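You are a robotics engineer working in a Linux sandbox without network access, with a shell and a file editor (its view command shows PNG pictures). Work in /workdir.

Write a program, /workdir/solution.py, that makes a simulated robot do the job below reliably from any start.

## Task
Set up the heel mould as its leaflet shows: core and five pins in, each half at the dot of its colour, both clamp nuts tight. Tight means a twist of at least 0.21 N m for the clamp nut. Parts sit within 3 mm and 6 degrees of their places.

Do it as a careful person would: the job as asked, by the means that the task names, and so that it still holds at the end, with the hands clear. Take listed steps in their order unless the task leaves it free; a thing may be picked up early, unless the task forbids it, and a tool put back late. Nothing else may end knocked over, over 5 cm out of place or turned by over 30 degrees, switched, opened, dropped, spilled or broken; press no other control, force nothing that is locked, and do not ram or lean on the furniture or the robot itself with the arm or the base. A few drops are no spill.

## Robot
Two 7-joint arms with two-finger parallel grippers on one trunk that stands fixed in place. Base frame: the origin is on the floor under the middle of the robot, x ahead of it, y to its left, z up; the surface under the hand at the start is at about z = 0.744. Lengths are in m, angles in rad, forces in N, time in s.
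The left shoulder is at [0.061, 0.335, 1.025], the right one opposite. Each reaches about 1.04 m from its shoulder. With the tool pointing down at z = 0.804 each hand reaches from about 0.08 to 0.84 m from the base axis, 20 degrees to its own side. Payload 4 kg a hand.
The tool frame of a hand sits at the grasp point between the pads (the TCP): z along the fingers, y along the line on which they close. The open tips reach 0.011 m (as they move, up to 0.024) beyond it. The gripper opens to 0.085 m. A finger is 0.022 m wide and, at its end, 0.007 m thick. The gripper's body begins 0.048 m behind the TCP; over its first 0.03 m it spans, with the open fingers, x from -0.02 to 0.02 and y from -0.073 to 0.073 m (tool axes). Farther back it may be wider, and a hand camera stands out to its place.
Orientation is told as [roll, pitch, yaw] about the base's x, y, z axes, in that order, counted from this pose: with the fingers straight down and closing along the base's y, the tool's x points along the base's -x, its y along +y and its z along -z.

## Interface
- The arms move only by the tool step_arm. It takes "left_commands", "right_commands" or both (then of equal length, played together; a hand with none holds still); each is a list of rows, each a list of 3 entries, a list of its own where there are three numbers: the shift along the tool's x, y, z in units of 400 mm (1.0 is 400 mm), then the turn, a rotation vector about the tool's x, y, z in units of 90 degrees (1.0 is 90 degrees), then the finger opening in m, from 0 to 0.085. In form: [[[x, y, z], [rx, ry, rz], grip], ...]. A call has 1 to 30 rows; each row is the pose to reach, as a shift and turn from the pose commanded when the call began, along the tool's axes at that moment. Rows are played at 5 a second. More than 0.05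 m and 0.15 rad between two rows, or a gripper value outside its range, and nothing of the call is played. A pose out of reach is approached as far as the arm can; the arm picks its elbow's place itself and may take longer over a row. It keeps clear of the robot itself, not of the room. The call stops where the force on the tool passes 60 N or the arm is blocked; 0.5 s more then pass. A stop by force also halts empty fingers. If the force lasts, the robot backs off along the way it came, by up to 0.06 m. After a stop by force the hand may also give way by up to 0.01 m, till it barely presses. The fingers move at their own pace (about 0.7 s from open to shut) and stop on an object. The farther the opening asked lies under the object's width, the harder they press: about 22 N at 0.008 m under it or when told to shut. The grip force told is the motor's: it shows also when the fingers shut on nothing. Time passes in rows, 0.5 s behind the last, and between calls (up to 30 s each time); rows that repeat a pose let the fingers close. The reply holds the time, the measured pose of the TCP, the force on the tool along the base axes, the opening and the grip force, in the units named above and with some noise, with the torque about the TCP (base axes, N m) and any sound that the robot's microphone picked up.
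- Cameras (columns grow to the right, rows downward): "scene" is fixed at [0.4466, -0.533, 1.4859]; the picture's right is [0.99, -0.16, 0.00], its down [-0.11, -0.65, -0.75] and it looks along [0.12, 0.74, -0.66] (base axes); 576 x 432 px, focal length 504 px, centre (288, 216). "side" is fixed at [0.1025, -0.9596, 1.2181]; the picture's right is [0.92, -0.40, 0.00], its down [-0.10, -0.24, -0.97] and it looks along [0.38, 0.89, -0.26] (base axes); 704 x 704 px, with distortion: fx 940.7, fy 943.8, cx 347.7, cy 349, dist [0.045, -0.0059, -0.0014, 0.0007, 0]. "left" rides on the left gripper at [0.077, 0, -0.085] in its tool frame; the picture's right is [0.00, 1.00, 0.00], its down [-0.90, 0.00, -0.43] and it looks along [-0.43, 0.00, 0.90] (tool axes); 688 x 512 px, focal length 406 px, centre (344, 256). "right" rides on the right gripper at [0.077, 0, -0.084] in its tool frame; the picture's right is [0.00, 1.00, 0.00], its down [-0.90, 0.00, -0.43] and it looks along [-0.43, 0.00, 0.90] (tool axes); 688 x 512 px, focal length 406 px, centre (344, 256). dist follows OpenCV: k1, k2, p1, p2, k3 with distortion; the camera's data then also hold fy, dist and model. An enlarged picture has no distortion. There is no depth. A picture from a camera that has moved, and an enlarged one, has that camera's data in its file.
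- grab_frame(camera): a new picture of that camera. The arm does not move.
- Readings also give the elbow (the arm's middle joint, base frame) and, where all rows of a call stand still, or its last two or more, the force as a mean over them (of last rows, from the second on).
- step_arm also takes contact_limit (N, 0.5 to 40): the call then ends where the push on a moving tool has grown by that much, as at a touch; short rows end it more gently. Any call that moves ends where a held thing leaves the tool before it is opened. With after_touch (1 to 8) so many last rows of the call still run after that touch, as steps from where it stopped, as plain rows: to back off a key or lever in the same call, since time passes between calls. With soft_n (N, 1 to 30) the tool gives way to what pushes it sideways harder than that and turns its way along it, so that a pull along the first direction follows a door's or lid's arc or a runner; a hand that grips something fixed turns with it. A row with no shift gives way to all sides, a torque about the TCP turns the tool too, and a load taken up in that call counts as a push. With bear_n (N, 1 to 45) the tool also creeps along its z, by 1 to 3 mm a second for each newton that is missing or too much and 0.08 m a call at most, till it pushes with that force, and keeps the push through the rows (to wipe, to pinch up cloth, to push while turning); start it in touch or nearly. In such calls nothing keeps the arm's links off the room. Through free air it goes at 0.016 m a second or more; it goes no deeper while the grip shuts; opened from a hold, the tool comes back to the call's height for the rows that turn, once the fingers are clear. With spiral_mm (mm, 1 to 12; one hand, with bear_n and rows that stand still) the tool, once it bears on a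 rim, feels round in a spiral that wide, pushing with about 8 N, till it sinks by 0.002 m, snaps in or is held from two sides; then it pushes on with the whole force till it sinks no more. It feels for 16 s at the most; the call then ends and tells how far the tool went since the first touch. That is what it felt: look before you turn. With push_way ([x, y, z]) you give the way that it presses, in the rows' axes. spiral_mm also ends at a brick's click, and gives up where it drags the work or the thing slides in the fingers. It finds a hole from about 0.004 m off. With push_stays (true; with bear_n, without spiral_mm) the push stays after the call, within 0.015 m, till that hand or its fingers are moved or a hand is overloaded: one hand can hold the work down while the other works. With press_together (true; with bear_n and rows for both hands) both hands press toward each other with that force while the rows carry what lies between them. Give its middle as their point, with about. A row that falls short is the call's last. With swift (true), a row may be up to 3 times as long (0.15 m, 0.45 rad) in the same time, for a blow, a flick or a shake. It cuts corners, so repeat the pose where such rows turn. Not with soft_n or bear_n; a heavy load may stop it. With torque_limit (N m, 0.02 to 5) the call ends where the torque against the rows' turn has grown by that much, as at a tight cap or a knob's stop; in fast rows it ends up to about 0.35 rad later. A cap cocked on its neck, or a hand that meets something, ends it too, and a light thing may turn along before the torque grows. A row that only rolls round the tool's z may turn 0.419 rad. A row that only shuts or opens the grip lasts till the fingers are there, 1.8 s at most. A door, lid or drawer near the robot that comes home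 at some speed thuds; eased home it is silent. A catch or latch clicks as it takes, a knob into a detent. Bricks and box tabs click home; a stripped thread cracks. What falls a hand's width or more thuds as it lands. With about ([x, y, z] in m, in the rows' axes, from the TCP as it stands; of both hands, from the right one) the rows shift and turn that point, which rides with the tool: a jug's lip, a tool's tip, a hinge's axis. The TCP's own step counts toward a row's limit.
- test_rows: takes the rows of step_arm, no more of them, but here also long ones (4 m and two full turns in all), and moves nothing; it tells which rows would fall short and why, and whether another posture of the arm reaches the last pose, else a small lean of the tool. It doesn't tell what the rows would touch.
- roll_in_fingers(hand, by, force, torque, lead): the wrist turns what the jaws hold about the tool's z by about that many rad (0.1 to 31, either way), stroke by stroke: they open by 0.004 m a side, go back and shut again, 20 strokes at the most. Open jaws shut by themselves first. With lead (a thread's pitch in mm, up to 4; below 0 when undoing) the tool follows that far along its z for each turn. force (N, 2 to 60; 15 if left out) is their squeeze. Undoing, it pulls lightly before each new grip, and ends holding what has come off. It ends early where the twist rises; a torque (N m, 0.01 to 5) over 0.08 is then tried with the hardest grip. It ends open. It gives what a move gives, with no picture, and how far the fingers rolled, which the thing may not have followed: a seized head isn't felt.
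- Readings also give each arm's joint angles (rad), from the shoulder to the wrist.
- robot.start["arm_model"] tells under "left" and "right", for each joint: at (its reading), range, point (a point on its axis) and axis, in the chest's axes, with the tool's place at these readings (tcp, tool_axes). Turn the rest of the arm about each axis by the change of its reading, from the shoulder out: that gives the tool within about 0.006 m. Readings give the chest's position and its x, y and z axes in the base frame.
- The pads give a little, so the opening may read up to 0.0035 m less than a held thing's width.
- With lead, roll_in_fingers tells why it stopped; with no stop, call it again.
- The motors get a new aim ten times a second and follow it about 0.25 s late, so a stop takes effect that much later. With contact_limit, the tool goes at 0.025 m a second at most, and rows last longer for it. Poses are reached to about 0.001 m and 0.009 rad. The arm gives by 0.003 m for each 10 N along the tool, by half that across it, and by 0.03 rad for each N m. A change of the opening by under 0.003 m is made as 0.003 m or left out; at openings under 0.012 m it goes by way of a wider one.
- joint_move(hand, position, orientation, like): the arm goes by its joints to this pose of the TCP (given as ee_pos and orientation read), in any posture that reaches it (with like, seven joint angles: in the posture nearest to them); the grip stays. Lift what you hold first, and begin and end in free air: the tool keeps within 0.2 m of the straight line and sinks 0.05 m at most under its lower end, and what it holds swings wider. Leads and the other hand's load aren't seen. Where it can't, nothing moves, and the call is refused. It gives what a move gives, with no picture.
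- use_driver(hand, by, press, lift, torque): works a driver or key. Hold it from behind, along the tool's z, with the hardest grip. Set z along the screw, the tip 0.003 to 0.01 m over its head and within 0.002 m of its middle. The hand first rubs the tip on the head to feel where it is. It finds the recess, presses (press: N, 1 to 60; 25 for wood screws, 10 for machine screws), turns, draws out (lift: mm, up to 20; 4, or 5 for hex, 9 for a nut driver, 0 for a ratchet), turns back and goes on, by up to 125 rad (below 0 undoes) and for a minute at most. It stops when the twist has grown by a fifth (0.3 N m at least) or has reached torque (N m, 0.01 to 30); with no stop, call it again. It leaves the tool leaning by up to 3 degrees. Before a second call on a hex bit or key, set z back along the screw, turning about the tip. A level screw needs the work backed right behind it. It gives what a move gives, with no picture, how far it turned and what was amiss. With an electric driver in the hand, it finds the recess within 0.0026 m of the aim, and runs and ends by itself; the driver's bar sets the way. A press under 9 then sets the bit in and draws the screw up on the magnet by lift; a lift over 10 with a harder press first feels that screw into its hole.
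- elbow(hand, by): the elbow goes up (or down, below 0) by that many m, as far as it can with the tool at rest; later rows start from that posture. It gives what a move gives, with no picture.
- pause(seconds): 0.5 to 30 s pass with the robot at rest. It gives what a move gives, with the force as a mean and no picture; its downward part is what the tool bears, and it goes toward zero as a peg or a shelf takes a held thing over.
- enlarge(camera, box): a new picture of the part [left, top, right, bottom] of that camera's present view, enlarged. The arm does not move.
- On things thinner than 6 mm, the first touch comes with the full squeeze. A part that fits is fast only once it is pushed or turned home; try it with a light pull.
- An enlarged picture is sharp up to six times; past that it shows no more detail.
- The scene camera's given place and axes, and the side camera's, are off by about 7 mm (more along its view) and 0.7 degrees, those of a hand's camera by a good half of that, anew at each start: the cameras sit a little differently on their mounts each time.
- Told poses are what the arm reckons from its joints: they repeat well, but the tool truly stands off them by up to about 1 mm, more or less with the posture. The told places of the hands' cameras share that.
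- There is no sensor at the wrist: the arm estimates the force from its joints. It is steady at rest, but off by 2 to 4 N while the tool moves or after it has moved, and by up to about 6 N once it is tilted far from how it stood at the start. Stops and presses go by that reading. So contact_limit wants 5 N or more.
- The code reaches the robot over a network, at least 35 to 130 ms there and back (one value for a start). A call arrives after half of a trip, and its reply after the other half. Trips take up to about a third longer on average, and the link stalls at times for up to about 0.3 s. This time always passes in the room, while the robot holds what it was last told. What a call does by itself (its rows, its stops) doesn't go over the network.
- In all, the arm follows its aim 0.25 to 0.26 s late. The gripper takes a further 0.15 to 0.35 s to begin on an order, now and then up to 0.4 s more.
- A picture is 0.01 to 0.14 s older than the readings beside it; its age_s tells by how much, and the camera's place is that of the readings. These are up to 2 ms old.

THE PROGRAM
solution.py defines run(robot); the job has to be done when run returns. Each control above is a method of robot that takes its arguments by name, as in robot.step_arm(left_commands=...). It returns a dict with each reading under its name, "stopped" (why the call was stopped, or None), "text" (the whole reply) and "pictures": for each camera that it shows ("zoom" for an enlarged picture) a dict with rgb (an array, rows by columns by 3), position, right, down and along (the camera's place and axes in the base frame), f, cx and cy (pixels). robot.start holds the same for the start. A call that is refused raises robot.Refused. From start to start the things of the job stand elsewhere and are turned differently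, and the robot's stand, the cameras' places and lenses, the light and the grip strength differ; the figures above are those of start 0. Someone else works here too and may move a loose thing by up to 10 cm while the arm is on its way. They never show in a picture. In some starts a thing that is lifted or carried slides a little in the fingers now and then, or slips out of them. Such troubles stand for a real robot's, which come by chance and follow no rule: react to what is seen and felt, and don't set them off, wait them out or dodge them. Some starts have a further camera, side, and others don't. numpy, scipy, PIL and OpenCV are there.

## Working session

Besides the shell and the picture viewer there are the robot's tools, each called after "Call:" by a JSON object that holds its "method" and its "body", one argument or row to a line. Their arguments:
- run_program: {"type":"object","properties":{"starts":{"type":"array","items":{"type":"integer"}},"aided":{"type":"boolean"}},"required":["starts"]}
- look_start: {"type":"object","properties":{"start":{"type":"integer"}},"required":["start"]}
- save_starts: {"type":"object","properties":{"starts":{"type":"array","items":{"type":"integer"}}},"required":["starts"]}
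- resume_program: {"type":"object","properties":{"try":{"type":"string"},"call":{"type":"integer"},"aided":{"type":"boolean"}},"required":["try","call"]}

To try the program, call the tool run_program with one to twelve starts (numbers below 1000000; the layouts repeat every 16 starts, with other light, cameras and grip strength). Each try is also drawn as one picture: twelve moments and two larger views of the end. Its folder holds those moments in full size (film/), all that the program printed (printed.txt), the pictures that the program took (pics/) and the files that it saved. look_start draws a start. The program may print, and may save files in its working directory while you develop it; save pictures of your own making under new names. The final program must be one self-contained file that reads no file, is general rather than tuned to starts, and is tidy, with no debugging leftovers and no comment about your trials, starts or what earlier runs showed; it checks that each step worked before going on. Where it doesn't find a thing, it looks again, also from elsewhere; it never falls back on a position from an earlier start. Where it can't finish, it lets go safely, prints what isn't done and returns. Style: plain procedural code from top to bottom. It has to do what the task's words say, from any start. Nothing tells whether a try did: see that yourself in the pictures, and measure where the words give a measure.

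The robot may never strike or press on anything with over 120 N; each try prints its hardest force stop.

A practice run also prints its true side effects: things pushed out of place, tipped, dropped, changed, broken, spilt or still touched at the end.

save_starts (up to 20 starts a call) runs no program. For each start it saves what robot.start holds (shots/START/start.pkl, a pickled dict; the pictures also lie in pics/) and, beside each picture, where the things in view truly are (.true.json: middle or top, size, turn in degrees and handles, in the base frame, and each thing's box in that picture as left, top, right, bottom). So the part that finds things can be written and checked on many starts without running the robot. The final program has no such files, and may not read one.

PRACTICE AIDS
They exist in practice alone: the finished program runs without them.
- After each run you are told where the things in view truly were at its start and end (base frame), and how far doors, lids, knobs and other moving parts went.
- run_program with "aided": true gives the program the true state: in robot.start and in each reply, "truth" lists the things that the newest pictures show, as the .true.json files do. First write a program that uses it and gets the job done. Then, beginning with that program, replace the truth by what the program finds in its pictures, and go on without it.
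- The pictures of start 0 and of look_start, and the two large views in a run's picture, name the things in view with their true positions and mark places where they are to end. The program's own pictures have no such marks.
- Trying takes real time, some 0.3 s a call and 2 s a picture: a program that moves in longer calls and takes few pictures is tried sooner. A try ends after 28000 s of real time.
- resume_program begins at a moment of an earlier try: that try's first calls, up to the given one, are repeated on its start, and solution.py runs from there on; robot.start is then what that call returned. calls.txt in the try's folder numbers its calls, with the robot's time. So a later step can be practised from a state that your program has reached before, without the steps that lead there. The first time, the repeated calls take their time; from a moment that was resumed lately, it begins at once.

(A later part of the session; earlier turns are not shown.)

```bash
cd /workdir && cat src/a_shapes.py src/c_motion.py
```

```text
"""Set up the heel mould: core, five pins, chase frame, two halves, top plate, bush, two nuts.

Things are found by fitting their edges to pictures from the hand cameras. Poses are 4 x 4
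matrices in the robot's base frame, in metres; drawings of the parts are in millimetres.
"""
import re
from itertools import product
from types import SimpleNamespace as Record

import cv2
import numpy as np
from scipy.interpolate import interp1d
from scipy.optimize import least_squares
from scipy.spatial import ConvexHull, cKDTree
from scipy.spatial.transform import Rotation

MM = 0.001
DEG = np.pi / 180
HANDS = ("left", "right")
UP = np.array([0.0, 0.0, 1.0])


# ---------------------------------------------------------------- poses

def pose_of(shift=(0, 0, 0), turn=(0, 0, 0)):
    pose = np.eye(4)
    pose[:3, :3] = cv2.Rodrigues(np.array(turn, float))[0]
    pose[:3, 3] = shift
    return pose


def yawed(angle):
    return pose_of(turn=(0, 0, angle))


def shifted(pose, shift):
    return pose_of(shift) @ pose


def raised(pose, height):
    return shifted(pose, height * UP)


def turned(pose, point, angle):
    """A pose turned about the vertical through a point."""
    return pose_of(point, angle * UP) @ shifted(pose, -point)


def pointing(place, way):
    """A pose at a place, with its z along a unit vector."""
    return pose_of(place) @ yawed(np.arctan2(way[1], way[0])) @ pose_of(turn=(0, np.arccos(way[2]), 0))


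def inverse(pose):
    return np.linalg.inv(pose)


def apply(pose, points):
    return points @ pose[:3, :3].T + pose[:3, 3]


def turn_between(a, b):
    """Rotation vector, in the axes of pose a, that turns a into b."""
    return Rotation.from_matrix(a[:3, :3].T @ b[:3, :3]).as_rotvec()


def length(vectors):
    return np.linalg.norm(vectors, axis=-1)


def unit(vectors):
    return vectors / (length(vectors)[..., None] + 1e-12)


DOWN = pose_of(turn=(0, np.pi, 0))
BELOW = pose_of()
SIDEWAYS = pose_of(turn=(np.pi / 2, 0, 0))
ACROSS = yawed(np.pi / 2)


# ---------------------------------------------------------------- the gripper's shape

def solid_of(corners):
    planes = np.unique(ConvexHull(corners).equations.round(6), axis=0)
    return Record(corners=corners, planes=planes)


def tip_reach(opening):
    """How far the fingertips stand beyond the TCP; they swing on links 57 mm long."""
    return np.sqrt(0.057 ** 2 - (opening / 2 - 0.006) ** 2) - 0.033


def gripper_boxes(opening):
    """(low, high) corners in the tool frame: six boxes of the fingers, then the hand."""
    gap, tip = opening / 2 / MM, tip_reach(opening) / MM
    finger = [((-11, gap, tip - 38), (11, gap + 7, tip)),
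              ((-8, gap + 7, tip - 38), (8, gap + 14, tip - 6)),
              ((-17, max(gap - 12, min(gap, 6)), -50), (17, min(gap + 42, 76), tip - 38))]
    other = [((x0, -y1, z0), (x1, -y0, z1)) for (x0, y0, z0), (x1, y1, z1) in finger]
    hand = [((-20, -74, -100), (20, 74, -48)), ((-40, -40, -300), (40, 40, -98)),
            ((35, -15, -125), (92, 15, -83)), ((35, -15, -125), (100, 15, -98)),
            ((-56, -15, -123), (-30, 15, -83)), ((30, -49, -175), (83, 49, -138))]
    return MM * np.array(finger + other + hand)


def fingers_shape(opening):
    """What the fingers hide in a picture: pad, back and links, as outlines from the fingertip's inner edge."""
    inner = max(-12, min(0, 6 - opening / 2 / MM))
    pieces = [(11.8, [(-0.5, 0.8), (7.8, 0.8), (7.8, -38), (-0.5, -38)]),
              (8.5, [(7, -5), (10, -5), (15, -11), (15, -38), (7, -38)]),
              (18, [(inner, -37), (24, -37), (40, -62), (inner, -62)])]
    solids = [solid_of(MM * np.array([(x, side * y, z) for x in (-width, width) for y, z in outline])
                       + (0, side * opening / 2, tip_reach(opening))) for width, outline in pieces for side in (-1, 1)]
    return Record(solids=solids, middle=np.zeros(3), radius=0.1)


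def box_corners(boxes):
    picks = np.array([(i, j, k) for i in (0, 1) for j in (0, 1) for k in (0, 1)])
    return boxes[:, picks, (0, 1, 2)]


def gaps(points, tool, boxes):
    """The least distance of the points from each box of the tool, below 0 if one is inside."""
    local = (points - tool[:3, 3]) @ tool[:3, :3]
    result = np.full(len(boxes), 0.02)
    local = local[((local > boxes[:, 0].min(0) - 0.02) & (local < boxes[:, 1].max(0) + 0.02)).all(axis=1)]
    for i, (low, high) in enumerate(boxes):
        level = local[(local[:, 2] > low[2] - 0.02) & (local[:, 2] < high[2] + 0.02)]
        if len(level):
            result[i] = min(0.02, np.maximum(low - level, level - high).max(axis=1).min())
    return result


def lowest(tool, boxes):
    return apply(tool, box_corners(boxes))[..., 2].min()


# ---------------------------------------------------------------- drawings of the parts
# The mould's frame: origin on top of the base plate, x towards the pocket's round end,
# y towards the blue dot. Every other part has its origin on its underside.

PLATE_HEIGHT = 22.2 * MM
PIN_HOLES = [(-20.3, 17.6), (-20.3, -17.6), (22.0, 0.0), (11.5, 16.3), (11.5, -16.3)]
STUDS = [(65.0, 0.0), (-65.0, 0.0)]
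RACK_HOLES = [(32.0 * i, 0.0) for i in range(-2, 3)]


def circle(radius, x=0.0, y=0.0, corners=24):
    angles = np.arange(corners) * 2 * np.pi / corners
    return np.c_[x + radius * np.cos(angles), y + radius * np.sin(angles)]


def mirrored(half):
    return np.array(list(half) + [(x, -y) for x, y in half[::-1] if y], float)


def slab(x, y, cut_x=0.0, cut_y=0.0):
    corners = [(x, y - cut_y), (x - cut_x, y), (cut_x - x, y), (-x, y - cut_y)]
    return mirrored(list(dict.fromkeys(corners)))


def line(outline, z, pitch=4.0):
    """Points along a closed outline, each with its direction."""
    rows = []
    for a, b in zip(outline, np.roll(outline, -1, axis=0)):
        count = max(1, int(length(b - a) / pitch))
        rows += [[*(a + (b - a) * (i + 0.5) / count), z, *unit(b - a), 0] for i in range(count)]
    return np.array(rows)


def rim(radius, z, x=0.0, y=0.0):
    return line(circle(radius * 1.008, x, y), z)[::1 if radius > 8 else 2]


def skin_of(outline, low, high):
    """Points on the faces of a convex prism, each with its outward normal."""
    pitch = min(3.0, np.ptp(outline, axis=0).min() / 3)
    border = line(outline, 0, 3.0)
    outward = np.c_[border[:, 4], -border[:, 3], border[:, 5]]
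    outward *= np.sign(((border[:, :2] - outline.mean(0)) * outward[:, :2]).sum(1))[:, None]
    rows = [np.c_[border[:, :3] + z * UP, outward]
            for z in np.linspace(low, high, int((high - low) / 5) + 2)]
    xs, ys = (np.arange(a + pitch / 2, b, pitch) for a, b in zip(outline.min(0), outline.max(0)))
    contour = outline.astype(np.float32)
    inner = [(x, y) for x in xs for y in ys if cv2.pointPolygonTest(contour, (x, y), True) > 0.5]
    rows += [np.array([(x, y, z, 0, 0, way) for x, y in inner]) for z, way in ((low, -1), (high, 1))]
    return np.vstack(rows)


def holds_at(x, y, level, width, leans=(0, 6, 12, 20, 30), side=DOWN, flips=(0, 180), aside=None):
    """Grips from one side of the part, leaning either way and with the hand flipped about its own axis.

    The fingertips' leading corner comes down to the level, so far aside of (x, y).
    """
    holds = []
    for flip, lean in product(flips, sorted({way * lean for lean in leans for way in (-1, 1)})):
        corner = -np.copysign(MM, lean)
        offset = aside or np.interp(abs(lean), (0, 10, 20, 30, 45, 60, 90), (11, 8, 5, 4, 4, -1, -7))
        tool = (pose_of(MM * np.array([x, y, level])) @ side @ pose_of((corner * offset, 0, 0), (0, lean * DEG, 0))
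                @ pose_of((-corner * 11, 0, -tip_reach(width * MM))) @ yawed(flip * DEG))
        holds.append(Record(tool=tool, width=width * MM, spot=(x * MM, y * MM)))
    return holds


def shape_of(colour, prisms, lines, anchor, posts=(), dots=(), underside=(), turns=1, reversible=False,
             tilts=((0, 0),), tumbles=(), holds=()):
    """A part's model.

    prisms: convex (outline, low, high). lines: its edges. posts: upright cylinders or corners
    (x, y, radius, low, high). anchor: (point, colour, radius) of a patch that is easy to spot.
    dots: (point, colour). underside: the edges to go by when it is upside down. turns: its
    symmetry about z, 0 if round. reversible: the same upside down. tilts: turns about x and y at
    which it may be laid out. tumbles: those at which it may also rest after a fall, the handiest
    first. holds: the ways to grip it.
    """
    prisms = [(np.array(outline, float), low, high) for outline, low, high in prisms]
    solids = [solid_of(MM * np.array([(x, y, z) for x, y in outline for z in (low, high)]))
              for outline, low, high in prisms]
    corners = np.vstack([solid.corners for solid in solids])
    middle = (corners.min(0) + corners.max(0)) / 2
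    skin = np.vstack([skin_of(*prism) for prism in prisms])
    edges, underside = (np.vstack(rows) * (MM, MM, MM, 1, 1, 1) for rows in (lines, underside or lines))
    return Record(colour=colour, solids=solids, corners=corners, middle=middle,
                  radius=length(corners - middle).max(), skin=MM * skin[:, :3], normals=skin[:, 3:],
                  edges=edges, underside=underside, posts=MM * np.array(posts),
                  anchor=(MM * np.array(anchor[0]), anchor[1], MM * anchor[2]),
                  dots=[(MM * np.array(point), shade) for point, shade in dots],
                  turns=turns, reversible=reversible, tilts=tilts, tumbles=tumbles,
                  holds=[hold for hold in holds
                         if gaps(MM * skin[:, :3], hold.tool, gripper_boxes(hold.width + 5 * MM)).min() > 0])


def base_shape():
    outline = slab(105, 75, 8, 8)
    bolts = [(circle(6, x, y, 6), 0, 4) for x in (-92, 92) for y in (-61, 61)]
    studs = [(circle(radius, x, y, 12), low, high) for x, y in STUDS
             for radius, low, high in ((5.6, 0, 24), (4.1, 24, 54))]
    return shape_of(
        "grey", [(slab(106, 76, 8, 8), -22, -1), (outline, -1, 0)] + bolts + studs,
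        [line(outline, 0, 8), rim(4, 0, 0, 64), rim(4, 0, 0, -64)]
        + [rim(3.4, 0, x, y) for x, y in PIN_HOLES] + [rim(2.9, 54, x, y) for x, y in STUDS],
        ((0, -64, 0), "red", 4), dots=[((0, -64, 0), "red"), ((0, 64, 0), "blue")])


def core_shape():
    outline = mirrored([(-21.3, 11.85), (-1.0, 12.7), (5.4, 11.75), (10.1, 9.05), (13.15, 4.85), (14.15, 0)])
    face = mirrored([(-19.25, 10.75), (-1.3, 11.5), (4.35, 10.65), (8.5, 8.2), (11.2, 4.4), (12.1, 0)])
    return shape_of(
        "brass", [(outline, 1.75, 24.25), (face, 0, 26)],
        [line(face, 26, 2), line(outline, 24.25, 2), line(outline, 1.75, 2)],
        ((-3.5, 0, 15), "brass", 15), posts=[(-21.3, y, 0, 2, 24) for y in (-11.85, 11.85)] + [(1.5, 0, 12.6, 2, 24)],
        reversible=True, tumbles=[(90, 0), (0, -90)],
        holds=holds_at(-3, 0, 14, 25.4) + holds_at(-3, 0, 6, 25.4, (45, 90))
        + holds_at(-3.6, 0, 8, 35.4, (0, 12, 30, 45, 90), ACROSS @ DOWN)
        + holds_at(-3.6, -5, 13, 26, (0, 20, 90), SIDEWAYS))


def pin_shape():
    """A pin that lies is gripped no deeper than it is thick: across its middle or an end, or from end to end."""
    holds = holds_at(0, 0, 21, 4, flips=[0])
    for lean in (45, 60):
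        down, aside = 22 * np.sin(lean * DEG), 22 * np.cos(lean * DEG) - 1.4
        holds += holds_at(0, 0, 26 - down, 4, [lean], flips=[0], aside=aside)
    for place in (0, -1, 1):
        holds += holds_at(8 * place, -1.4, 15, 30, [0], SIDEWAYS)
    for place in (0, -1, 1, -2, 2):
        holds += holds_at(0, 0, 4 + 8 * place, 4, [90], flips=[0], aside=-1.4)
    return shape_of(
        "grey", [(circle(2, corners=12), 0.7, 29.3), (circle(1.3, corners=12), 0, 30)],
        [rim(1.3, 0), line(circle(2), 0.7), rim(2, 29.3), rim(1.3, 30)],
        ((0, 0, 15), "grey", 8), posts=[(0, 0, 2, 1, 29)], turns=0, tilts=[(0, 90)], holds=holds)


def frame_shape():
    outline = slab(82.1, 51.8, 30.1, 21.8)
    end = mirrored([(82.1, 30), (52, 51.8), (43.6, 51.8)])
    bar = np.array([(-43.6, 40.6), (43.6, 40.6), (43.6, 51.8), (-43.6, 51.8)])
    return shape_of(
        "blue", [(piece * side, 0, 13) for piece in (end, bar) for side in (-1, 1)],
        [line(outline, 13, 5), line(outline, 0, 8), line(slab(43.6, 40.6), 0, 6)]
        + [rim(5.9, 13, x, y) for x, y in STUDS],
        ((0, 0, 10), "blue", 75), turns=2,
        holds=holds_at(0, 46.2, 2, 11.2, leans=(0, 6, 12, 20)))


def half_shape(colour, side):
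    arc = [(4.5 + 25.4 * np.sin(a), 25.4 * np.cos(a)) for a in np.linspace(0, np.pi / 2, 7)]
    cavity = [(-30.2, 23.6)] + arc
    outline = [(-30.2, 0)] + cavity + [(42.8, 0), (42.8, 39.7), (-42.8, 39.7), (-42.8, 0)]
    pieces = [[a, b, (b[0], 39.7), (a[0], 39.7)] for a, b in zip(cavity[:4], cavity[1:5])]
    pieces += [[a, b, (42.8, b[1]), (42.8, a[1])] for a, b in zip(cavity[4:], cavity[5:])]
    pieces += [[cavity[4], (42.8, cavity[4][1]), (42.8, 39.7), (cavity[4][0], 39.7)],
               [(-42.8, 0), (-30.2, 0), (-30.2, 39.7), (-42.8, 39.7)]]
    outline = np.array(outline) * (1, side)
    dot, back, leg = (0, 32.6 * side, 26), (-4.4, 32.3 * side), (-36.5, 10 * side)
    holds = (holds_at(*back, 15.5, 15) + holds_at(-36.5, 7 * side, 8, 12.6, side=ACROSS @ DOWN)
             + holds_at(*back, 4, 15, [45]) + holds_at(*back, 22, 15, (0, 45), BELOW)
             + holds_at(*leg, 4, 12.6, [45], ACROSS @ DOWN) + holds_at(*leg, 22, 12.6, [45], ACROSS @ BELOW))
    for x, y, lean, way in ((0, 20, 0, 1), (0, 20, 45, 1), (-32, 20, 90, 1), (32, 20, 90, 1), (0, 36, 0, -1)):
        holds += holds_at(x, y * side, 13, 26, [lean], yawed(np.arccos(way * side)) @ SIDEWAYS)
    return shape_of(
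        "grey", [(np.array(piece) * (1, side), 0, 26) for piece in pieces],
        [line(outline, 26, 3), line(outline, 0, 9), rim(4, 26, *dot[:2])],
        (dot, colour, 4), dots=[(dot, colour)], underside=[line(outline, 0, 3), line(outline, 26, 9)],
        posts=[(x, y, 0, 2, 26) for x, y in outline if abs(y) in (0, 39.7)],
        tumbles=[(-90 * side, 0), (0, 90), (0, -90), (0, 180), (90 * side, 0)],
        holds=holds)


def top_shape():
    outline = slab(82.1, 29.1, 10.1, 10.1)
    return shape_of(
        "grey", [(outline, 0, 14)],
        [line(outline, 14), line(outline, 0, 12), rim(7.4, 14)] + [rim(5.75, 14, x, y) for x, y in STUDS],
        ((0, 0, 14), "grey", 40), turns=2, holds=holds_at(0, 0, 2.5, 58.2, leans=(0, 6, 12, 20)))


def bush_shape():
    return shape_of(
        "brass", [(circle(4.2), 0, 0.9), (circle(6), 0.9, 13.5), (circle(13), 13.5, 24.7), (circle(12.1), 24.7, 25.6)],
        [rim(4.2, 0), rim(6, 13.5), rim(13, 13.5), rim(13, 24.7), rim(12.1, 25.6), rim(5.6, 25.6)],
        ((0, 0, 16), "brass", 13), posts=[(0, 0, 6, 1.2, 13.5), (0, 0, 13, 13.5, 24.7)],
        turns=0, tilts=((0, 0), (0, 61), (0, 90), (0, 180)),
        holds=holds_at(0, 0, 15, 26, (0, 10, 20, 30, 45, 60, 90), flips=[0])
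        + holds_at(0, 0, 24, 26, (0, 20, 45), BELOW, flips=[0]))


def nut_shape():
    angles = np.arange(56) * 2 * np.pi / 56
    outline = circle(1, corners=56) * (14.02 + 1.05 * np.cos(7 * angles))[:, None]
    return shape_of(
        "red", [(circle(8.8, corners=12), 0, 6), (circle(14.6), 6, 18)],
        [line(outline, 18), line(outline, 6)[::2], rim(4.32, 18), rim(8.8, 0), rim(4.5, 0)],
        ((0, 0, 13), "red", 14), turns=7,
        posts=[(0, 0, 8.8, 0, 6)] + [(x, y, 3.4, 6, 18) for x, y in circle(11.7, corners=7)],
        tumbles=[*circle(90, corners=35)[:5], *circle(45, corners=21)[:3], (0, 180)],
        holds=holds_at(0, 0, 6, 29.4, (0, 6, 12, 20, 30, 90)) + holds_at(0, 0, 6, 29.4, [90], ACROSS @ DOWN)
        + holds_at(0, 0, 3, 29.4, [45], ACROSS @ DOWN) + holds_at(0, 0, 17, 29.4, (0, 45), ACROSS @ BELOW))


def rack_shape():
    return shape_of(
        "wood", [(slab(80, 15), 0, 16)],
        [line(slab(80, 15), 16), line(slab(80, 15), 0, 8)] + [rim(3.25, 16, x, y) for x, y in RACK_HOLES],
        ((0, 0, 12), "wood", 55), turns=2)


def stand_shape():
    return shape_of(
        "wood", [(slab(20, 20), 0, 20)], [line(slab(20, 20), 20), line(slab(20, 20), 0, 8), rim(7, 20)],
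        ((0, 0, 12), "wood", 22), turns=4)


SHAPES = {"base plate": base_shape(), "pin rack": rack_shape(), "chase frame": frame_shape(),
          "red half": half_shape("red", -1), "blue half": half_shape("blue", 1),
          "top plate": top_shape(), "bush stand": stand_shape(), "clamp nut": nut_shape(),
          "sprue bush": bush_shape(), "core": core_shape(), "pin": pin_shape()}


def tumbled(shape):
    """The model of a part that may have fallen: it can rest in more ways, and its dot may be out of sight."""
    anchor = (shape.skin.mean(0), shape.colour, 0.65 * shape.radius) if shape.dots else shape.anchor
    return Record(**{**vars(shape), "tilts": [*shape.tilts, *shape.tumbles], "anchor": anchor})


def resting(shape, tilt, yaw):
    """Pose of a part that rests on the plane z = 0 with its middle over the origin."""
    pose = yawed(yaw) @ pose_of(turn=np.r_[tilt, 0] * DEG)
    return shifted(pose, -np.r_[apply(pose, shape.middle)[:2], apply(pose, shape.corners)[:, 2].min()])


def yaws_of(shape, tilt, step):
    """Angles about the vertical, a step apart, at which a part that rests at this tilt looks different."""
    turns = shape.turns if length(tilt) % 180 == 0 else 1
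    return np.arange(0, 2 * np.pi / turns, step) if turns else [0]


def twins(shape, pose):
    """The poses in which a part looks and fits the same."""
    count = shape.turns or 24
    flip = pose_of(2 * shape.middle * UP, (np.pi, 0, 0))
    sides = [pose, pose @ flip] if shape.reversible else [pose]
    return [side @ yawed(2 * np.pi * i / count) for side in sides for i in range(count)]


# ---------------------------------------------------------------- moving the arms

UPPER_ARM, FOREARM, WRIST_TO_TCP = 0.4208, 0.3143, 0.3095
LONGEST_SPAN = 0.727
FULL_OPENING = 0.085
CRUISE = 0.095
TOUCH = 10.0


class Trouble(Exception):
    """A step didn't work out; the text says how."""


def tool_in(readings, hand):
    turn = Rotation.from_euler("xyz", readings[hand + "_orientation"]).as_rotvec()
    return pose_of(readings[hand + "_ee_pos"], turn) @ DOWN


def arm_of(start, hand):
    picture, tool = start["pictures"][hand], tool_in(start, hand)
    joints = np.array(start["arm_model"][hand]["point"]) @ start["chest axes"] + start["chest position"]
    chroma = chroma_of(picture["rgb"][:300].astype(np.float32)).reshape(-1, 2)
    return Record(hand=hand, side=np.sign(joints[0, 1]), shoulder=np.r_[joints[0, :2], joints[1, 2]],
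                  tool=tool, aim=tool, elbow=np.array(start[hand + "_elbow"]), joints=start[hand + "_joint angles"],
                  opening=FULL_OPENING, width=start[hand + "_grip_width"],
                  load=None, grip=None, hold=None, gripped=0.0,
                  mount=inverse(tool) @ told_pose(picture), correction=np.eye(4), f=picture["f"],
                  size=np.array(picture["rgb"].shape[1::-1]),
                  bench_chroma=np.median(chroma, axis=0))


def between(a, b, share):
    pose = a @ pose_of(turn=share * turn_between(a, b))
    return shifted(pose, share * (b[:3, 3] - a[:3, 3]))


def close_to(a, b, distance, angle):
    return length(a[:3, 3] - b[:3, 3]) < distance and length(turn_between(a, b)) < angle


def take_readings(arm, reply, target=None):
    """Note a reply. Rows count from the commanded pose, so that is tracked too, as the arm's aim."""
    arm.tool = tool_in(reply, arm.hand)
    arm.elbow = np.array(reply[arm.hand + "_elbow"])
    arm.joints = reply[arm.hand + "_joint angles"]
    arm.width = reply[arm.hand + "_grip_width"]
    reached = target is not None and not reply["stopped"] and close_to(arm.tool, target, 2.5 * MM, 0.02)
    arm.aim = between(target, arm.tool, 0.3) if reached else arm.tool
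    return reply


def named(job, name):
    return [thing for thing in job.things if thing.name == name]


def middle_of(thing):
    return apply(thing.pose, thing.shape.middle)


def is_lying_pin(thing):
    return thing.name == "pin" and abs(thing.pose[2, 2]) < 0.5


def forget(thing):
    if thing.pose is not None:
        thing.last_pose, thing.pose, thing.score = thing.pose, None, 0.0


def lose(thing, how):
    forget(thing)
    raise Trouble(f"the {thing.name} {how}")


def held_pose(arm):
    return arm.tool @ inverse(arm.hold)


def unload(arm):
    thing, arm.load = arm.load, None
    thing.pose = held_pose(arm)
    return thing


def follow(job, arm, poses, pace=0.045, **options):
    """Go through the poses in straight lines, pace metres a row. Gives why it stopped, or None."""
    while poses:
        steps = []
        for a, b in zip([arm.aim] + poses, poses):
            count = 1 + int(max(length(b[:3, 3] - a[:3, 3]) / pace, length(turn_between(a, b)) / 0.145))
            steps += [between(a, b, (i + 1) / count) for i in range(count)]
        steps, poses = steps[:30], steps[30:]
        rows = [[((inverse(arm.aim) @ step)[:3, 3] / 0.4).tolist(),
                 (turn_between(arm.aim, step) / (90 * DEG)).tolist(), float(arm.opening)] for step in steps]
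        reply = take_readings(arm, job.robot.step_arm(**{arm.hand + "_commands": rows}, **options), steps[-1])
        if arm.load is not None and ("left the tool" in reply["text"] or arm.width < arm.gripped / 3):
            lose(unload(arm), "slipped out of the fingers")
        if reply["stopped"]:
            return reply["stopped"]
    return None


def set_fingers(job, arm, opening):
    if opening != arm.opening:
        arm.opening = opening
        follow(job, arm, [arm.aim] * 2)


def posture(arm, tool, elbow=None):
    """The arm's figures for a tool pose, with the elbow at its highest unless it is given."""
    wrist = tool[:3, 3] - WRIST_TO_TCP * tool[:3, 2]
    span, way = length(wrist - arm.shoulder), unit(wrist - arm.shoulder)
    if elbow is None:
        along = (UPPER_ARM ** 2 - FOREARM ** 2 + span ** 2) / (2 * span)
        elbow = arm.shoulder + along * way + np.sqrt(max(UPPER_ARM ** 2 - along ** 2, 0)) * unit(UP - way * way[2])
    forearm = unit(wrist - elbow)
    hinge = unit(np.cross(elbow - arm.shoulder, forearm))
    twist = np.arctan2(tool[:3, 2] @ hinge, tool[:3, 2] @ np.cross(hinge, forearm))
    x, y, z = forearm @ tool[:3, :3]
    return Record(span=span, way=way, elbow=elbow, twist=twist, bend=np.arccos(z), roll=np.arctan2(y, x))


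def strain(arm, tool):
    """0 where the arm is at ease, 1 or so near a limit, infinite beyond one."""
    state = posture(arm, tool)
    slack = np.array([(LONGEST_SPAN - state.span) / 0.03, (state.span - 0.27) / 0.05,
                      (1.97 - state.bend) / 0.2, (state.bend - 0.3) / 0.25,
                      (100 * DEG - abs(state.twist)) / (25 * DEG), (162 * DEG - abs(state.roll)) / (25 * DEG)])
    return (np.maximum(1 - slack, 0) ** 2).sum() if slack.min() >= 0 else np.inf


def within_reach(arm, tool):
    state = posture(arm, tool)
    return shifted(tool, -max(state.span - LONGEST_SPAN, 0) * 1.1 * state.way * (1, 1, 0))


def swept_boxes(arm):
    """The boxes of the gripper and of what it carries."""
    boxes = gripper_boxes(arm.width)
    if arm.load is None:
        return boxes
    corners = apply(inverse(arm.hold), arm.load.shape.corners)
    return np.vstack([boxes, [[corners.min(0), corners.max(0)]]])


def bodies(job, *left_out):
    """(shape, pose) of every thing whose place is known."""
    return [(thing.shape, thing.pose) for thing in job.things
            if thing.pose is not None and not any(thing is other for other in left_out)]


def obstacles(job, *left_out):
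    return np.vstack([job.clutter] + [apply(pose, shape.skin[shape.normals @ pose[2, :3] > -0.5])
                                      for shape, pose in bodies(job, *left_out)])


def swing(arm, corners):
    """Poses through the corners, rolled so that the last joint doesn't run into its stop."""
    felt = posture(arm, arm.tool, arm.elbow).roll
    first = felt + (posture(arm, corners[0]).roll - felt + np.pi) % (2 * np.pi) - np.pi
    last = posture(arm, corners[-1]).roll
    marks = np.array([corner[:3, 2:].T for corner in corners])
    stages = np.cumsum(np.r_[0, (length(np.diff(marks, axis=0)) / (0.125, 0.042)).max(axis=1) + 0.01])
    count = 2 + int(np.hypot(stages[-1], (last - first) / 0.125))
    path = []
    for share in np.arange(1, count) / count:
        way, place = interp1d(stages, marks, axis=0)(share * stages[-1])
        pose = within_reach(arm, pointing(place, unit(way)))
        path.append(pose @ yawed(posture(arm, pose).roll - first - share * (last - first)))
    return path


def eased(arm, tool):
    """The pose set upright far enough to bend the wrist well; stretched straight, its joints would spin."""
    lean = unit(np.cross(UP, -tool[2, :3])) * np.arccos(np.clip(-tool[2, 2], -1, 1))
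    for share in np.linspace(0, 1, 6):
        pose = within_reach(arm, tool @ pose_of(turn=share * lean))
        state = posture(arm, pose)
        if state.bend * np.cos(state.twist) > 0.6:
            break
    return pose


def route(job, arm, target):
    """A way up, across and down that keeps the hand and its load clear of everything known."""
    boxes, points = swept_boxes(arm), obstacles(job, arm.load)
    points = points[points[:, 2] > job.floor + CRUISE - 0.03]

    def aloft(pose):
        return within_reach(arm, raised(pose, max(job.floor + CRUISE - lowest(pose, boxes), 0)))

    start, end = aloft(arm.aim), aloft(target)
    options = []
    for back in (0.0, 0.05, 0.1, 0.16, 0.24):
        detour = [shifted(between(start, end, share), (-back, 0, 0)) for share in (1 / 3, 2 / 3)]
        detour = [eased(arm, pose) for pose in [start, *detour, end]]
        path = [aloft(pose) for pose in swing(arm, [start, *detour, end])]
        options.append((min(gaps(points, pose, boxes).min() for pose in path) - 0.01 * back, path))
        if options[-1][0] > 0.012:
            break
    return [start, *max(options, key=lambda option: option[0])[1], end, target]


def raise_elbow(job, arm):
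    """The elbow swings aside as the wrist rolls. Bring it back up, soon if it swings out, where a wall may be."""
    _, inward, sag = (posture(arm, arm.tool).elbow - arm.elbow) * (1, -arm.side, 1)
    if sag > 0.08 or inward > 0.05:
        take_readings(arm, job.robot.elbow(hand=arm.hand, by=float(max(sag, 0.02))))


def is_wound_up(arm):
    return max(abs(arm.joints[0]), abs(arm.joints[4])) > 115 * DEG


def unwind(job, arm):
    """Bring an arm whose shoulder or forearm is wound round towards its stop into the ordinary posture."""
    if is_wound_up(arm):
        high = raised(arm.aim, max(job.floor + 0.25 - arm.aim[2, 3], 0))
        follow(job, arm, [high])
        tool = eased(arm, high)
        like = [0.0, 0.4, 0.0, 1.5, 0.0, 1.3, float(np.clip(arm.joints[6], -2.5, 2.5))]
        turn = Rotation.from_matrix((tool @ DOWN)[:3, :3]).as_euler("xyz")
        take_readings(arm, job.robot.joint_move(hand=arm.hand, position=tool[:3, 3].tolist(),
                                                orientation=turn.tolist(), like=like))


def approach(job, arm, target):
    """Move through free air to a pose, or as near to it as the arm can get."""
    for _ in range(3):
        if close_to(arm.tool, target, 3 * MM, 0.02):
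            return
        unwind(job, arm)
        poses = route(job, arm, target)
        while poses and not is_wound_up(arm):
            raise_elbow(job, arm)
            if follow(job, arm, poses[:8]):
                raise Trouble(f"the {arm.hand} hand was stopped on its way")
            poses = poses[8:]


def travel(job, arm, target):
    approach(job, arm, target)
    if not close_to(arm.tool, target, 6 * MM, 0.04):
        raise Trouble(f"the {arm.hand} hand didn't get where it was sent")


def gazing(arm, point, distance, bearing, slant, row=0.0):
    """Tool pose whose camera sees a point from that bearing, slant radians off the vertical.

    row: the angle by which the point lies from the middle of the picture towards the fingers.
    """
    camera = pose_of(point) @ yawed(bearing) @ pose_of(turn=(0, slant, 0)) @ pose_of(distance * UP)
    camera = camera @ DOWN @ yawed(-90 * DEG) @ pose_of(turn=(row, 0, 0))
    return camera @ inverse(arm.mount)


def outward(job, arm, points):
    """How far points lie from the mould along the bench, towards the arm's own side."""
    along = job.base.pose[:3, np.argmax(abs(job.base.pose[1, :2]))]
    return (points - job.base.pose[:3, 3]) @ along * np.sign(along[1]) * arm.side


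def stand_by(job, arm, clear_of=None):
    """Wait on the arm's own side with the camera on the mould, or farther out, clear of a point."""
    post = gazing(arm, job.base.pose[:3, 3], 0.48, arm.side * 112 * DEG, 53 * DEG, 8 * DEG)
    if clear_of is not None and outward(job, arm, clear_of) > 0.07:
        post = shifted(post, (0, 0.07 * arm.side, 0))
    approach(job, arm, post)
    set_fingers(job, arm, FULL_OPENING)


def stand_back(job):
    """Take both hands away from the work to where they see it, the lower one first."""
    for arm in sorted(job.arms, key=lambda arm: arm.tool[2, 3]):
        stand_by(job, arm)


def make_way(job, arm, point=None):
    """Send the other arm aside, so that this one can work at the point or at the mould."""
    for other in job.arms:
        if other is not arm:
            stand_by(job, other, point)
```

```bash
cd /workdir && cat src/d_sight.py
```

```text
# ---------------------------------------------------------------- finding things

BENCH_HEIGHT = 0.744
STATION_END = 0.55
CELL = 5 * MM


def look(job, arm, point=None, radius=0.0):
    """A view from the arm's camera, enlarged to show that radius around a point if one is given."""
    if point is not None:
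        camera = Record(pose=arm.tool @ arm.mount @ arm.correction, f=arm.f, centre=arm.size / 2)
        share = max(2 * radius / pixel_size(camera, point) / arm.size[1], 1 / 6)
        if share < 0.9:
            size = np.rint(share * arm.size)
            corner = np.clip(np.rint(project(camera, point) - size / 2), 0, arm.size - size)
            reply = job.robot.enlarge(camera=arm.hand, box=[int(v) for v in (*corner, *(corner + size))])
            return view_of(reply["pictures"]["zoom"], arm, arm.width)
    return view_of(job.robot.grab_frame(camera=arm.hand)["pictures"][arm.hand], arm, arm.width)


def overhead(arm, point, way, distance=0.42, slant=0.0):
    """A pose from which the camera looks down on a point; it rides on the outer side if way is 1."""
    return within_reach(arm, gazing(arm, point, distance, way * arm.side * 90 * DEG, slant))


def find_base(job):
    """Look for the base plate from where the hands are, then from over the bench."""
    moves = [(arm, arm.tool) for arm in job.arms]
    moves += [(arm, overhead(arm, (x, arm.tool[1, 3], job.floor), -1)) for x in (0.6, 0.45) for arm in job.arms]
    for arm, pose in moves:
        approach(job, arm, pose)
        for score, found in detect(look(job, arm), job.base.shape, job.floor, [], 0.01)[:1]:
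            if score > LIKELY:
                job.base.pose = found
                return
    raise Trouble("the base plate is nowhere to be seen")


def calibrate(job, arm):
    """Look at the base plate from all round, to learn how the camera truly sits on the hand."""
    shape, centre = job.base.shape, job.base.pose[:3, 3]
    home = np.arctan2(*(arm.shoulder - centre)[1::-1])
    marks = MM * np.array([(x, y, 0) for x in (-95, 95) for y in (-65, 65)] + [(x, y, 54) for x, y in STUDS])
    sightings, spread = [], [0.01] * 3 + [0.02] * 3
    for bearing, aside, back in ((-50, 0, 28), (-135, -18, 5), (135, 0, -8), (50, 18, 5)):
        lean = yawed(home) @ pose_of(turn=(aside * DEG, back * DEG, 0))
        approach(job, arm, within_reach(arm, pose_of(centre) @ lean
                                      @ gazing(arm, (0, 0, 0), 0.29, bearing * DEG, 15 * DEG, -10 * DEG)))
        view = look(job, arm)
        starts = (slide(view, shape, raised(job.base.pose, 0.012 * z), [], 0.04)[1] for z, in nearest_first(2))
        score, pose = best_fit([view], shape, (fit([view], shape, start, [], spread, 6 * MM) for start in starts),
                               [], spread, 2 * MM)
        if score > LIKELY:
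            sightings.append((view, project(view, apply(pose, marks))))
    if len(sightings) < 3:
        raise Trouble(f"the {arm.hand} camera can't make out the base plate")

    def unpacked(values):
        return pose_of(values[:3], values[3:6]), job.base.pose @ pose_of(values[6:9], values[9] * UP)

    def misfit(values):
        correction, base = unpacked(values)
        for view, _ in sightings:
            view.pose = view.told @ correction
        return np.concatenate([(project(view, apply(base, marks)) - pixels).ravel() for view, pixels in sightings]
                              + [30 * values[:6]])

    arm.correction, base = unpacked(least_squares(misfit, np.zeros(10), loss="soft_l1", x_scale=0.01).x)
    return base


def notice(job, arm, view, things):
    """Look for the things in the arm's present view, enlarging whatever may be one of them."""
    for thing in things:
        shape, others = thing.shape if thing.last_pose is None else tumbled(thing.shape), bodies(job, thing)
        for score, pose in detect(view, shape, job.floor, others)[:3]:
            if thing.score < SURE and score > max(0.25, thing.score - 0.25):
                spot = apply(pose, shape.anchor[0])
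                score, pose = match(look(job, arm, spot, 2 * shape.radius), shape, spot, job.floor, others)
                if score > max(thing.score, LIKELY):
                    thing.score, thing.pose = score, pose


def bench_grid(height):
    x, y = np.mgrid[0.2:1.1:CELL, -0.7:0.7:CELL]
    return np.stack([x, y, np.full_like(x, height)], axis=-1)


def clutter_in(job, views):
    """Points over whatever else stands on the bench.

    Small things are taken as 5 cm high, large ones as rising steeply away from the robot, like the leaflet.
    """
    grid = bench_grid(job.floor)
    bare, known = np.zeros((2, *grid.shape[:2]), bool)
    for view in views:
        pixels = project(view, grid)
        seen = in_picture(view, pixels) & ~sample(grown(silhouette(view, [(view.fingers, view.tool)]), 8), pixels)
        bare |= seen & sample(cv2.medianBlur(mask_of(view, "bench").astype(np.uint8), 7) > 0, pixels)
        known |= seen & sample(grown(silhouette(view, bodies(job)), 2), pixels)
    covered = ~bare & ~known & (np.cumsum(bare, axis=0) > 4)
    covered = cv2.morphologyEx(covered.astype(np.uint8), cv2.MORPH_OPEN, disc(3))
    _, labels, figures, _ = cv2.connectedComponentsWithStats(covered)
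    large = (covered > 0) & (figures[labels, cv2.CC_STAT_AREA] * CELL ** 2 > 0.02)
    ramp = np.minimum(1.9 * CELL * np.cumsum(np.cumsum(large, axis=0) > 0, axis=0), 0.3)
    heights = np.maximum(ramp, 0.05 * ((covered > 0) & ~large))
    tops = (grid + heights[..., None] * UP)[:, ::2][(heights[:, ::2] > 0) & (heights[:, ::2] < 0.3)]
    ends = grid[::3][abs(abs(outward(job, job.arms[0], grid[::3])) - STATION_END) < CELL / 2]
    walls = [ends + height * UP for height in np.arange(0, 0.5, 0.02)]
    return np.vstack([tops, *walls]), grid[~grown(~bare & ~known, 6)]


def missing(job, score=LIKELY):
    """The things to look for on the bench, apart from the pins, which are too small to be told by their edges."""
    return [thing for thing in job.things if not thing.seated and thing.score < score and thing.name != "pin"]


def visit(job, station):
    """The view from one of the stations over the bench. The first one is kept as well, to tell changes by."""
    make_way(job, station.arm)
    approach(job, station.arm, station.pose)
    set_fingers(job, station.arm, FULL_OPENING)
    station.views[1:] = [look(job, station.arm)]
    return station.views[-1]


def survey(job):
    """Go over the whole bench with both cameras, for the parts and for whatever else stands there."""
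    job.stations = []
    for arm in job.arms[::-1]:
        for ahead, out, way in ((0.1, 0.08, -1), (-0.04, 0.06, -1), (-0.02, 0.25, -1), (-0.02, 0.3, 1)):
            point = job.base.pose[:3, 3] + (ahead, arm.side * out, -PLATE_HEIGHT)
            job.stations.append(Record(arm=arm, point=point, pose=overhead(arm, point, way), views=[]))
            notice(job, arm, visit(job, job.stations[-1]), missing(job, SURE))
    job.clutter, job.room = clutter_in(job, [station.views[0] for station in job.stations])


def rack_seats(job):
    """The poses of pins in those holes of the rack in which none is known to stand."""
    seats = [job.rack.pose @ pose_of(MM * np.r_[hole, 5]) for hole in RACK_HOLES if job.rack.pose is not None]
    pins = [pose for shape, pose in bodies(job) if shape is SHAPES["pin"]]
    return [seat for seat in seats if all(length((pin - seat)[:3, 3]) > 5 * MM for pin in pins)]


def fingers_in(views):
    return [(view.fingers, view.tool) for view in views]


def views_of_mould(job, point, radius):
    """Both cameras' views of a place at the mould, each set right by the base plate that it shows."""
    views = [look(job, arm, point, 0.085) for arm in job.arms]
    loads = [(arm.load.shape, held_pose(arm)) for arm in job.arms if arm.load is not None]
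    others = bodies(job, job.base) + fingers_in(views) + loads
    for i, arm in enumerate(job.arms):
        sight = (job.base.pose - views[i].pose)[:3, 3]
        seen, axes = job.base.pose, shifted(views[i].pose, sight)
        for span in (0.014 * length(sight), 2 * MM):
            seen = fit([views[i]], job.base.shape, seen, others, [span, span, 0.7 * MM] + [0.001] * 3, span, axes)
        if radius < 0.03:
            views[i] = look(job, arm, point, radius + 0.015)
        views[i].pose, views[i].tool = job.base.pose @ inverse(seen) @ [views[i].pose, views[i].tool]
    return views


def joint_rating(views, shape, pose, others):
    scores, shares = np.transpose([rating(view, shape, pose, others) for view in views])
    return scores @ shares / max(shares.sum(), 0.3)


def nearest_first(*limits):
    """All rows of whole numbers within these limits either way, the smallest first."""
    return sorted(product(*(range(-limit, limit + 1) for limit in limits)), key=length)


def best_fit(views, shape, guesses, others, spread, span, axes=None):
    """The (score, pose) of the fit from the first guess, unless that is in doubt and another is clearly better."""
    found, others = [], others + fingers_in(views)
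    for guess in guesses:
        pose = fit(views, shape, guess, others, spread, span, axes)
        found.append((joint_rating(views, shape, pose, others), pose))
        if found[-1][0] > SURE + 0.1 * (len(found) > 1):
            break
    return max(found, key=lambda entry: entry[0] + 0.08 * (entry is found[0]))


def inspect(job, thing, place):
    """Look for a part at a place on the mould or in the rack, or a little above it. Tells whether it is there."""
    views = views_of_mould(job, apply(place, thing.shape.middle), thing.shape.radius)
    tip = 2 * MM / thing.shape.radius
    if thing.name == "clamp nut":
        guesses = [raised(place, height * MM) @ yawed(turn * DEG)
                   for height in range(0, 10, 2) for turn in range(0, 51, 13)]
    else:
        guesses = [raised(place, 2 * MM * z) @ pose_of(turn=(tip * x, tip * y, 0))
                   for x, y, z in nearest_first(1, 2 if thing.shape.turns else 1, 4) if z >= 0]
    spread = [MM] * 3 + [max(0.02, 0.4 * tip)] * 2 + [0.04]
    score, pose = best_fit(views, thing.shape, guesses, bodies(job, thing), spread, 1.5 * MM)
    if score > LIKELY:
        thing.score, thing.pose = score, pose
    return score > LIKELY


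def confirm(job, arm, thing):
    """Measure a thing's place anew, as it may have been moved. Tells whether it is still there.

    A half that lies on its edge looks the same either way round from above, so both ways are tried.
    """
    middle, poses = middle_of(thing), [thing.pose]
    if thing.shape.dots and abs(thing.pose[2, 2]) < 0.5:
        poses.append(turned(thing.pose, middle, np.pi))
    view, others = look(job, arm, middle, thing.shape.radius + 0.02), bodies(job, thing)
    shifts = np.array([pose_of((2.5 * MM * x, 2.5 * MM * y, 0)) for x, y in nearest_first(1, 1)])
    spread = level_spread(thing.shape, tilt=1e-4 if abs(thing.pose[2, :3]).max() > 0.998 else 0.05)
    thing.score, pose = ranked(best_fit([view], thing.shape, shifts @ pose, others, spread, 2.5 * MM)
                               for pose in poses)[0]
    if thing.score > LIKELY:
        thing.pose = pose
    else:
        forget(thing)
    return thing.pose is not None


def look_down(job, point, distance, slant=0.0):
    """Bring a camera over a point. Gives its arm."""
    arm = max(job.arms, key=lambda arm: outward(job, arm, point))
    way = 1 if outward(job, arm, point) > 0.25 else -1
    make_way(job, arm)
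    approach(job, arm, overhead(arm, np.r_[point[:2], job.floor], way, distance, slant))
    set_fingers(job, arm, FULL_OPENING)
    return arm


def loose_things(job):
    return [thing for thing in job.things if not thing.seated and thing.pose is not None and thing.name != "pin"]


def look_around(job, point):
    """Look down on a place: check the loose things round it, and look for all that are missing."""
    arm = look_down(job, point, 0.42, 20 * DEG)
    for thing in loose_things(job):
        if length((middle_of(thing) - point)[:2]) < 0.1 + thing.shape.radius / 2:
            confirm(job, arm, thing)
    notice(job, arm, look(job, arm), missing(job))


def comb_bench(job, thing, point):
    """Visit the stations, those near the point first, till the thing is found."""
    for station in sorted(job.stations, key=lambda station: (-outward(job, station.arm, point),
                                                             length(station.point - point))):
        if thing.score < GOOD:
            notice(job, station.arm, visit(job, station), [thing])


def count_pins(job):
    """See which holes of the rack still hold a pin."""
    pins = [pin for pin in named(job, "pin") if not pin.seated]
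    for pin in pins:
        forget(pin)
    stand_back(job)
    for seat in rack_seats(job):
        if pins and inspect(job, pins[-1], seat):
            pins.pop()


def height_map(job, *left_out):
    """The height of whatever else is known to stand on the bench, in cells of 2 mm."""
    heights = np.full((800, 700), job.floor, np.float32)
    points = obstacles(job, *left_out)
    columns, rows = np.clip(np.rint(cell_of(points)), 0, (699, 799)).astype(int).T
    np.maximum.at(heights, (rows, columns), points[:, 2])
    return cv2.erode(cv2.dilate(heights, None), None)


def cell_of(points):
    return (points[..., :2] + (0, 0.8)) / (2 * MM)


def settled(heights, shape, pose):
    """The pose in which a part comes to lie if it is let down here, or None if it would tumble on."""
    for _ in range(3):
        middle, points = apply(pose, shape.middle), apply(pose, shape.skin[shape.normals @ pose[2, :3] < -0.4])
        depths = np.c_[(points - middle)[:, :2], sample(heights, cell_of(points)) - points[:, 2]]
        planes = ConvexHull(np.vstack([depths, -UP]), qhull_options="QJ").equations
        planes = planes[planes[:, 2] > 1e-3]
        plane = planes[np.argmax(planes[:, 3] / planes[:, 2])]
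        if plane[2] < 0.7:
            return None
        turn = np.cross(UP, plane[:3])
        pose = pose_of(middle - plane[3] / plane[2] * UP, turn) @ shifted(pose, -middle)
        if length(turn) < 0.03:
            break
    return pose


def settled_guesses(job, thing, views, centre):
    """The likeliest of the poses in which a part would settle at the spots round the centre."""
    shape, heights, others = tumbled(thing.shape), height_map(job, thing), bodies(job, thing)
    coloured = grown(mask_of(views[0], shape.colour), 0.012 / pixel_size(views[0], centre))
    trials = [pose for tilt in shape.tilts for pose in trial_poses(shape, tilt) if shape.radius < 0.06
              or any(close_to(pose, twin, np.inf, 60 * DEG) for twin in twins(shape, thing.last_pose))]

    def nudged(pose, span):
        pose = settled(heights, shape, pose)
        if pose is None:
            return 0.0, None
        return slide(views[0], shape, pose, bodies_near(others, pose[:3, 3], shape.radius + 0.01), span)

    spots = [centre + (0.016 * x, 0.016 * y, 0) for x, y in nearest_first(6, 6) if np.hypot(x, y) < 6.4]
    guesses = [nudged(shifted(pose, spot), 0.009) for spot in spots for pose in trials
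               if sample(coloured, project(views[0], apply(pose, shape.corners) + spot)).mean() > 0.9]
    guesses = ranked(nudged(pose, 0.004) for likeness, pose in ranked(guesses)[:200] if likeness > 0)
    return [pose for likeness, pose in guesses[:50] if likeness > 0]


def propped_guesses(job, thing, views, centre):
    """Poses at any slant in which a small part best fills a patch of its colour in all the views."""
    shape, sides = thing.shape, []
    if shape.radius > 0.03:
        return []
    for view in views:
        unexplained = ~grown(silhouette(view, bodies(job, thing)), 2)
        sides.append((view, np.where(mask_of(view, shape.colour), 0.3 + 0.7 * unexplained, -1)))

    def filling(pose):
        return sum(worth[silhouette(view, [(shape, pose)])].sum() for view, worth in sides), pose

    spots = centre + 4 * MM * np.array(nearest_first(12, 12, 8))
    glow = sum(sample(cv2.GaussianBlur(worth, (0, 0), 0.007 / pixel_size(view, centre)), project(view, spots))
               for view, worth in sides)
    guesses = [filling(pose_of(spots[glow.argmax()], turn) @ pose_of(-shape.skin.mean(0)))
               for turn in Rotation.random(3000).as_rotvec()]
    return [pose for _, pose in ranked(guesses)[:50]]


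def find_fallen(job, thing, point):
    """Look from three sides for a part that may have come down on other things, near a point."""
    centre = np.r_[point[:2], job.floor + 0.02]
    arm, radius = look_down(job, centre, 0.42), 0.09 + thing.shape.radius
    views, home = [look(job, arm, centre, radius)], np.arctan2(*(arm.shoulder - centre)[1::-1])
    for bearing in (home - 65 * DEG, home + 65 * DEG):
        approach(job, arm, within_reach(arm, gazing(arm, centre, 0.34, bearing, 28 * DEG)))
        views.append(look(job, arm, centre, radius))
    shape, others, spread = thing.shape, bodies(job, thing), [3 * MM] * 3 + [0.05, 0.05, 0.1]
    for guesses in (settled_guesses, propped_guesses):
        for guess in guesses(job, thing, views, centre) if thing.score < GOOD else ():
            score, pose = best_fit(views, shape, [guess], others, spread, 2 * MM + 2 * grain_of(shape))
            score *= colouring(views[0], shape, pose, others)
            if score > max(thing.score, LIKELY):
                thing.score, thing.pose = score, pose


def pin_at(middle, way):
    """The pose of a pin whose top points that way."""
    return pointing(middle, way) @ pose_of(-SHAPES["pin"].middle)


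def trace_pin(job, pin, middle, way):
    """Measure a lying pin by the gleam along its back, which ends sharply at its foot and fades at its top."""
    view = look(job, look_down(job, middle, 0.27), middle, 0.03)
    across, along = np.mgrid[-35:36, -140:141] * 0.2 * MM
    for turn in range(-15, 16):
        ahead = apply(yawed(turn * DEG), way)
        grid = middle + along[..., None] * ahead + across[..., None] * unit(np.cross(UP, ahead))
        strip = sample(view.image[..., 2], project(view, grid))
        ridge = np.maximum(strip - np.maximum(np.roll(strip, 8, axis=0), np.roll(strip, -8, axis=0)), 0)
        _, score, _, (x, y) = cv2.minMaxLoc(cv2.blur(ridge / (ridge + 20), (143, 3))[10:-10, 80:-80])
        if score > max(pin.score, GOOD):
            slopes = np.gradient(strip[y + 5:y + 16, x:x + 161].mean(axis=0))
            foot_first = slopes[:20].max() > -slopes[-20:].min()
            pin.score, pin.pose = score, pin_at(grid[y + 10, x + 80], ahead if foot_first else -ahead)


def now_and_then(job, station):
    """A station's latest picture, its first one laid over that, and the pixels free of fingers and moved parts."""
    first, view = station.views[0], station.views[-1]
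    corners = np.float32(list(product(*zip((0, 0), view.size))))
    there = project(first, np.array([unproject(view, corner, job.floor + 0.01) for corner in corners]))
    then = cv2.warpPerspective(first.image, cv2.getPerspectiveTransform(np.float32(there), corners),
                               view.size, flags=cv2.INTER_CUBIC, borderMode=cv2.BORDER_REPLICATE)
    moved = bodies(job, *[thing for thing in job.things if thing.last_pose is None], *missing(job, GOOD))
    return view.image, then, ~grown(silhouette(view, moved + fingers_in([view])), 3)


def greatest_change(job, shape):
    """The point where the stations newly show the most of a part's colour."""
    grid, evidence = bench_grid(job.floor + 0.025), 0
    for station in job.stations:
        view, (now, then, free) = station.views[-1], now_and_then(job, station)
        changed = length(now - then * np.median(now / (then + 1))) > 40
        pixels = project(view, grid)
        evidence += sample(changed & free & mask_of(view, shape.colour), pixels) & in_picture(view, pixels)
    x, y = cv2.minMaxLoc(cv2.GaussianBlur(np.float32(evidence), (0, 0), 0.5 * shape.radius / CELL))[3]
    return grid[y, x]


def streaks(job, station):
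    """How much each pixel of a station's latest view newly shows something thin, from 0 to 1."""
    *images, free = now_and_then(job, station)
    now, then = (image - cv2.medianBlur(image.clip(0, 255).astype(np.uint8), 13) for image in images)
    change = np.min([length(now)] + [length(now - np.roll(then, shift, (0, 1))) for shift in nearest_first(1, 1)], 0)
    return np.tanh(np.maximum(change - 5, 0) / 25) * free


def stray_lines(job, pin):
    """Lines of a pin's length that the stations newly show, as (score, middle, way), the plainest first."""
    views, marks = zip(*[(station.views[-1], streaks(job, station)) for station in job.stations])

    def evidence(points):
        pixels = [project(view, points) for view in views]
        return sum((sample(mark, spots) * in_picture(view, spots)).mean(axis=1)
                   * np.sqrt(length(spots[:, 0] - spots[:, -1]) / 30 + 0.15)
                   for view, mark, spots in zip(views, marks, pixels))

    heights = height_map(job, pin)
    rows, columns = np.indices(heights.shape).reshape(2, -1)
    feet = np.c_[2 * MM * columns, 2 * MM * rows - 0.8, heights.ravel() + 2 * MM]
    ways = np.array([(np.cos(yaw) * np.cos(rise), np.sin(yaw) * np.cos(rise), np.sin(rise))
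                     for rise in np.arange(0, 91, 10) * DEG for yaw in np.arange(0, 360, 4) * DEG])
    lines, apart = [], []
    for foot in feet[np.argsort(-evidence(feet[:, None]))[:400]]:
        points = foot + ways[:, None] * np.linspace(0, 27 * MM, 14)[:, None]
        in_the_open = (points[..., 2] > sample(heights, cell_of(points))).mean(axis=1)
        scores = evidence(points) * in_the_open ** 2 * (1 + 0.15 * (ways[:, 2] == 0))
        lines.append((scores.max(), points[scores.argmax()].mean(axis=0), ways[scores.argmax()]))
    for score, middle, way in ranked(lines):
        if all(length(middle - other) > 0.02 for _, other, _ in apart):
            apart.append((score, middle, way))
    return apart


def find_stray_pin(job, pin):
    """Go over the bench for a pin that has fallen. One that seems to lie or to stand is checked."""
    for station in job.stations:
        visit(job, station)
    for score, middle, way in stray_lines(job, pin)[:4]:
        if pin.pose is None and way[2] < 0.4 and score > 0.8:
            trace_pin(job, pin, middle, way)
        if pin.pose is None and way[2] > 0.8 and score > 0.8:
            stand_back(job)
            inspect(job, pin, pose_of(np.r_[middle[:2], job.floor]))
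        if pin.pose is None and score > 1.7:
            pin.score, pin.pose = LIKELY, pin_at(middle, way)


def seek(job, thing, goal):
    """Find a thing again: at its place, near where it was last, or anywhere on the bench."""
    last = apply(goal if thing.last_pose is None else thing.last_pose, thing.shape.middle)
    if thing.last_pose is not None and length((last - apply(goal, thing.shape.middle))[:2]) < 0.03:
        stand_back(job)
        if inspect(job, thing, goal):
            return
    if thing.name == "pin":
        look_around(job, last if job.rack.pose is None else middle_of(job.rack))
        comb_bench(job, job.rack, last)
        count_pins(job)
        if thing.pose is None:
            find_stray_pin(job, thing)
    else:
        look_around(job, last)
        comb_bench(job, thing, last)
        if thing.score < GOOD and thing.last_pose is not None:
            find_fallen(job, thing, greatest_change(job, thing.shape))
            if thing.score < GOOD:
                find_fallen(job, thing, last)
    if thing.pose is None:
        job.things.sort(key=lambda other: other is thing)
        raise Trouble(f"the {thing.name} is nowhere to be seen")
```

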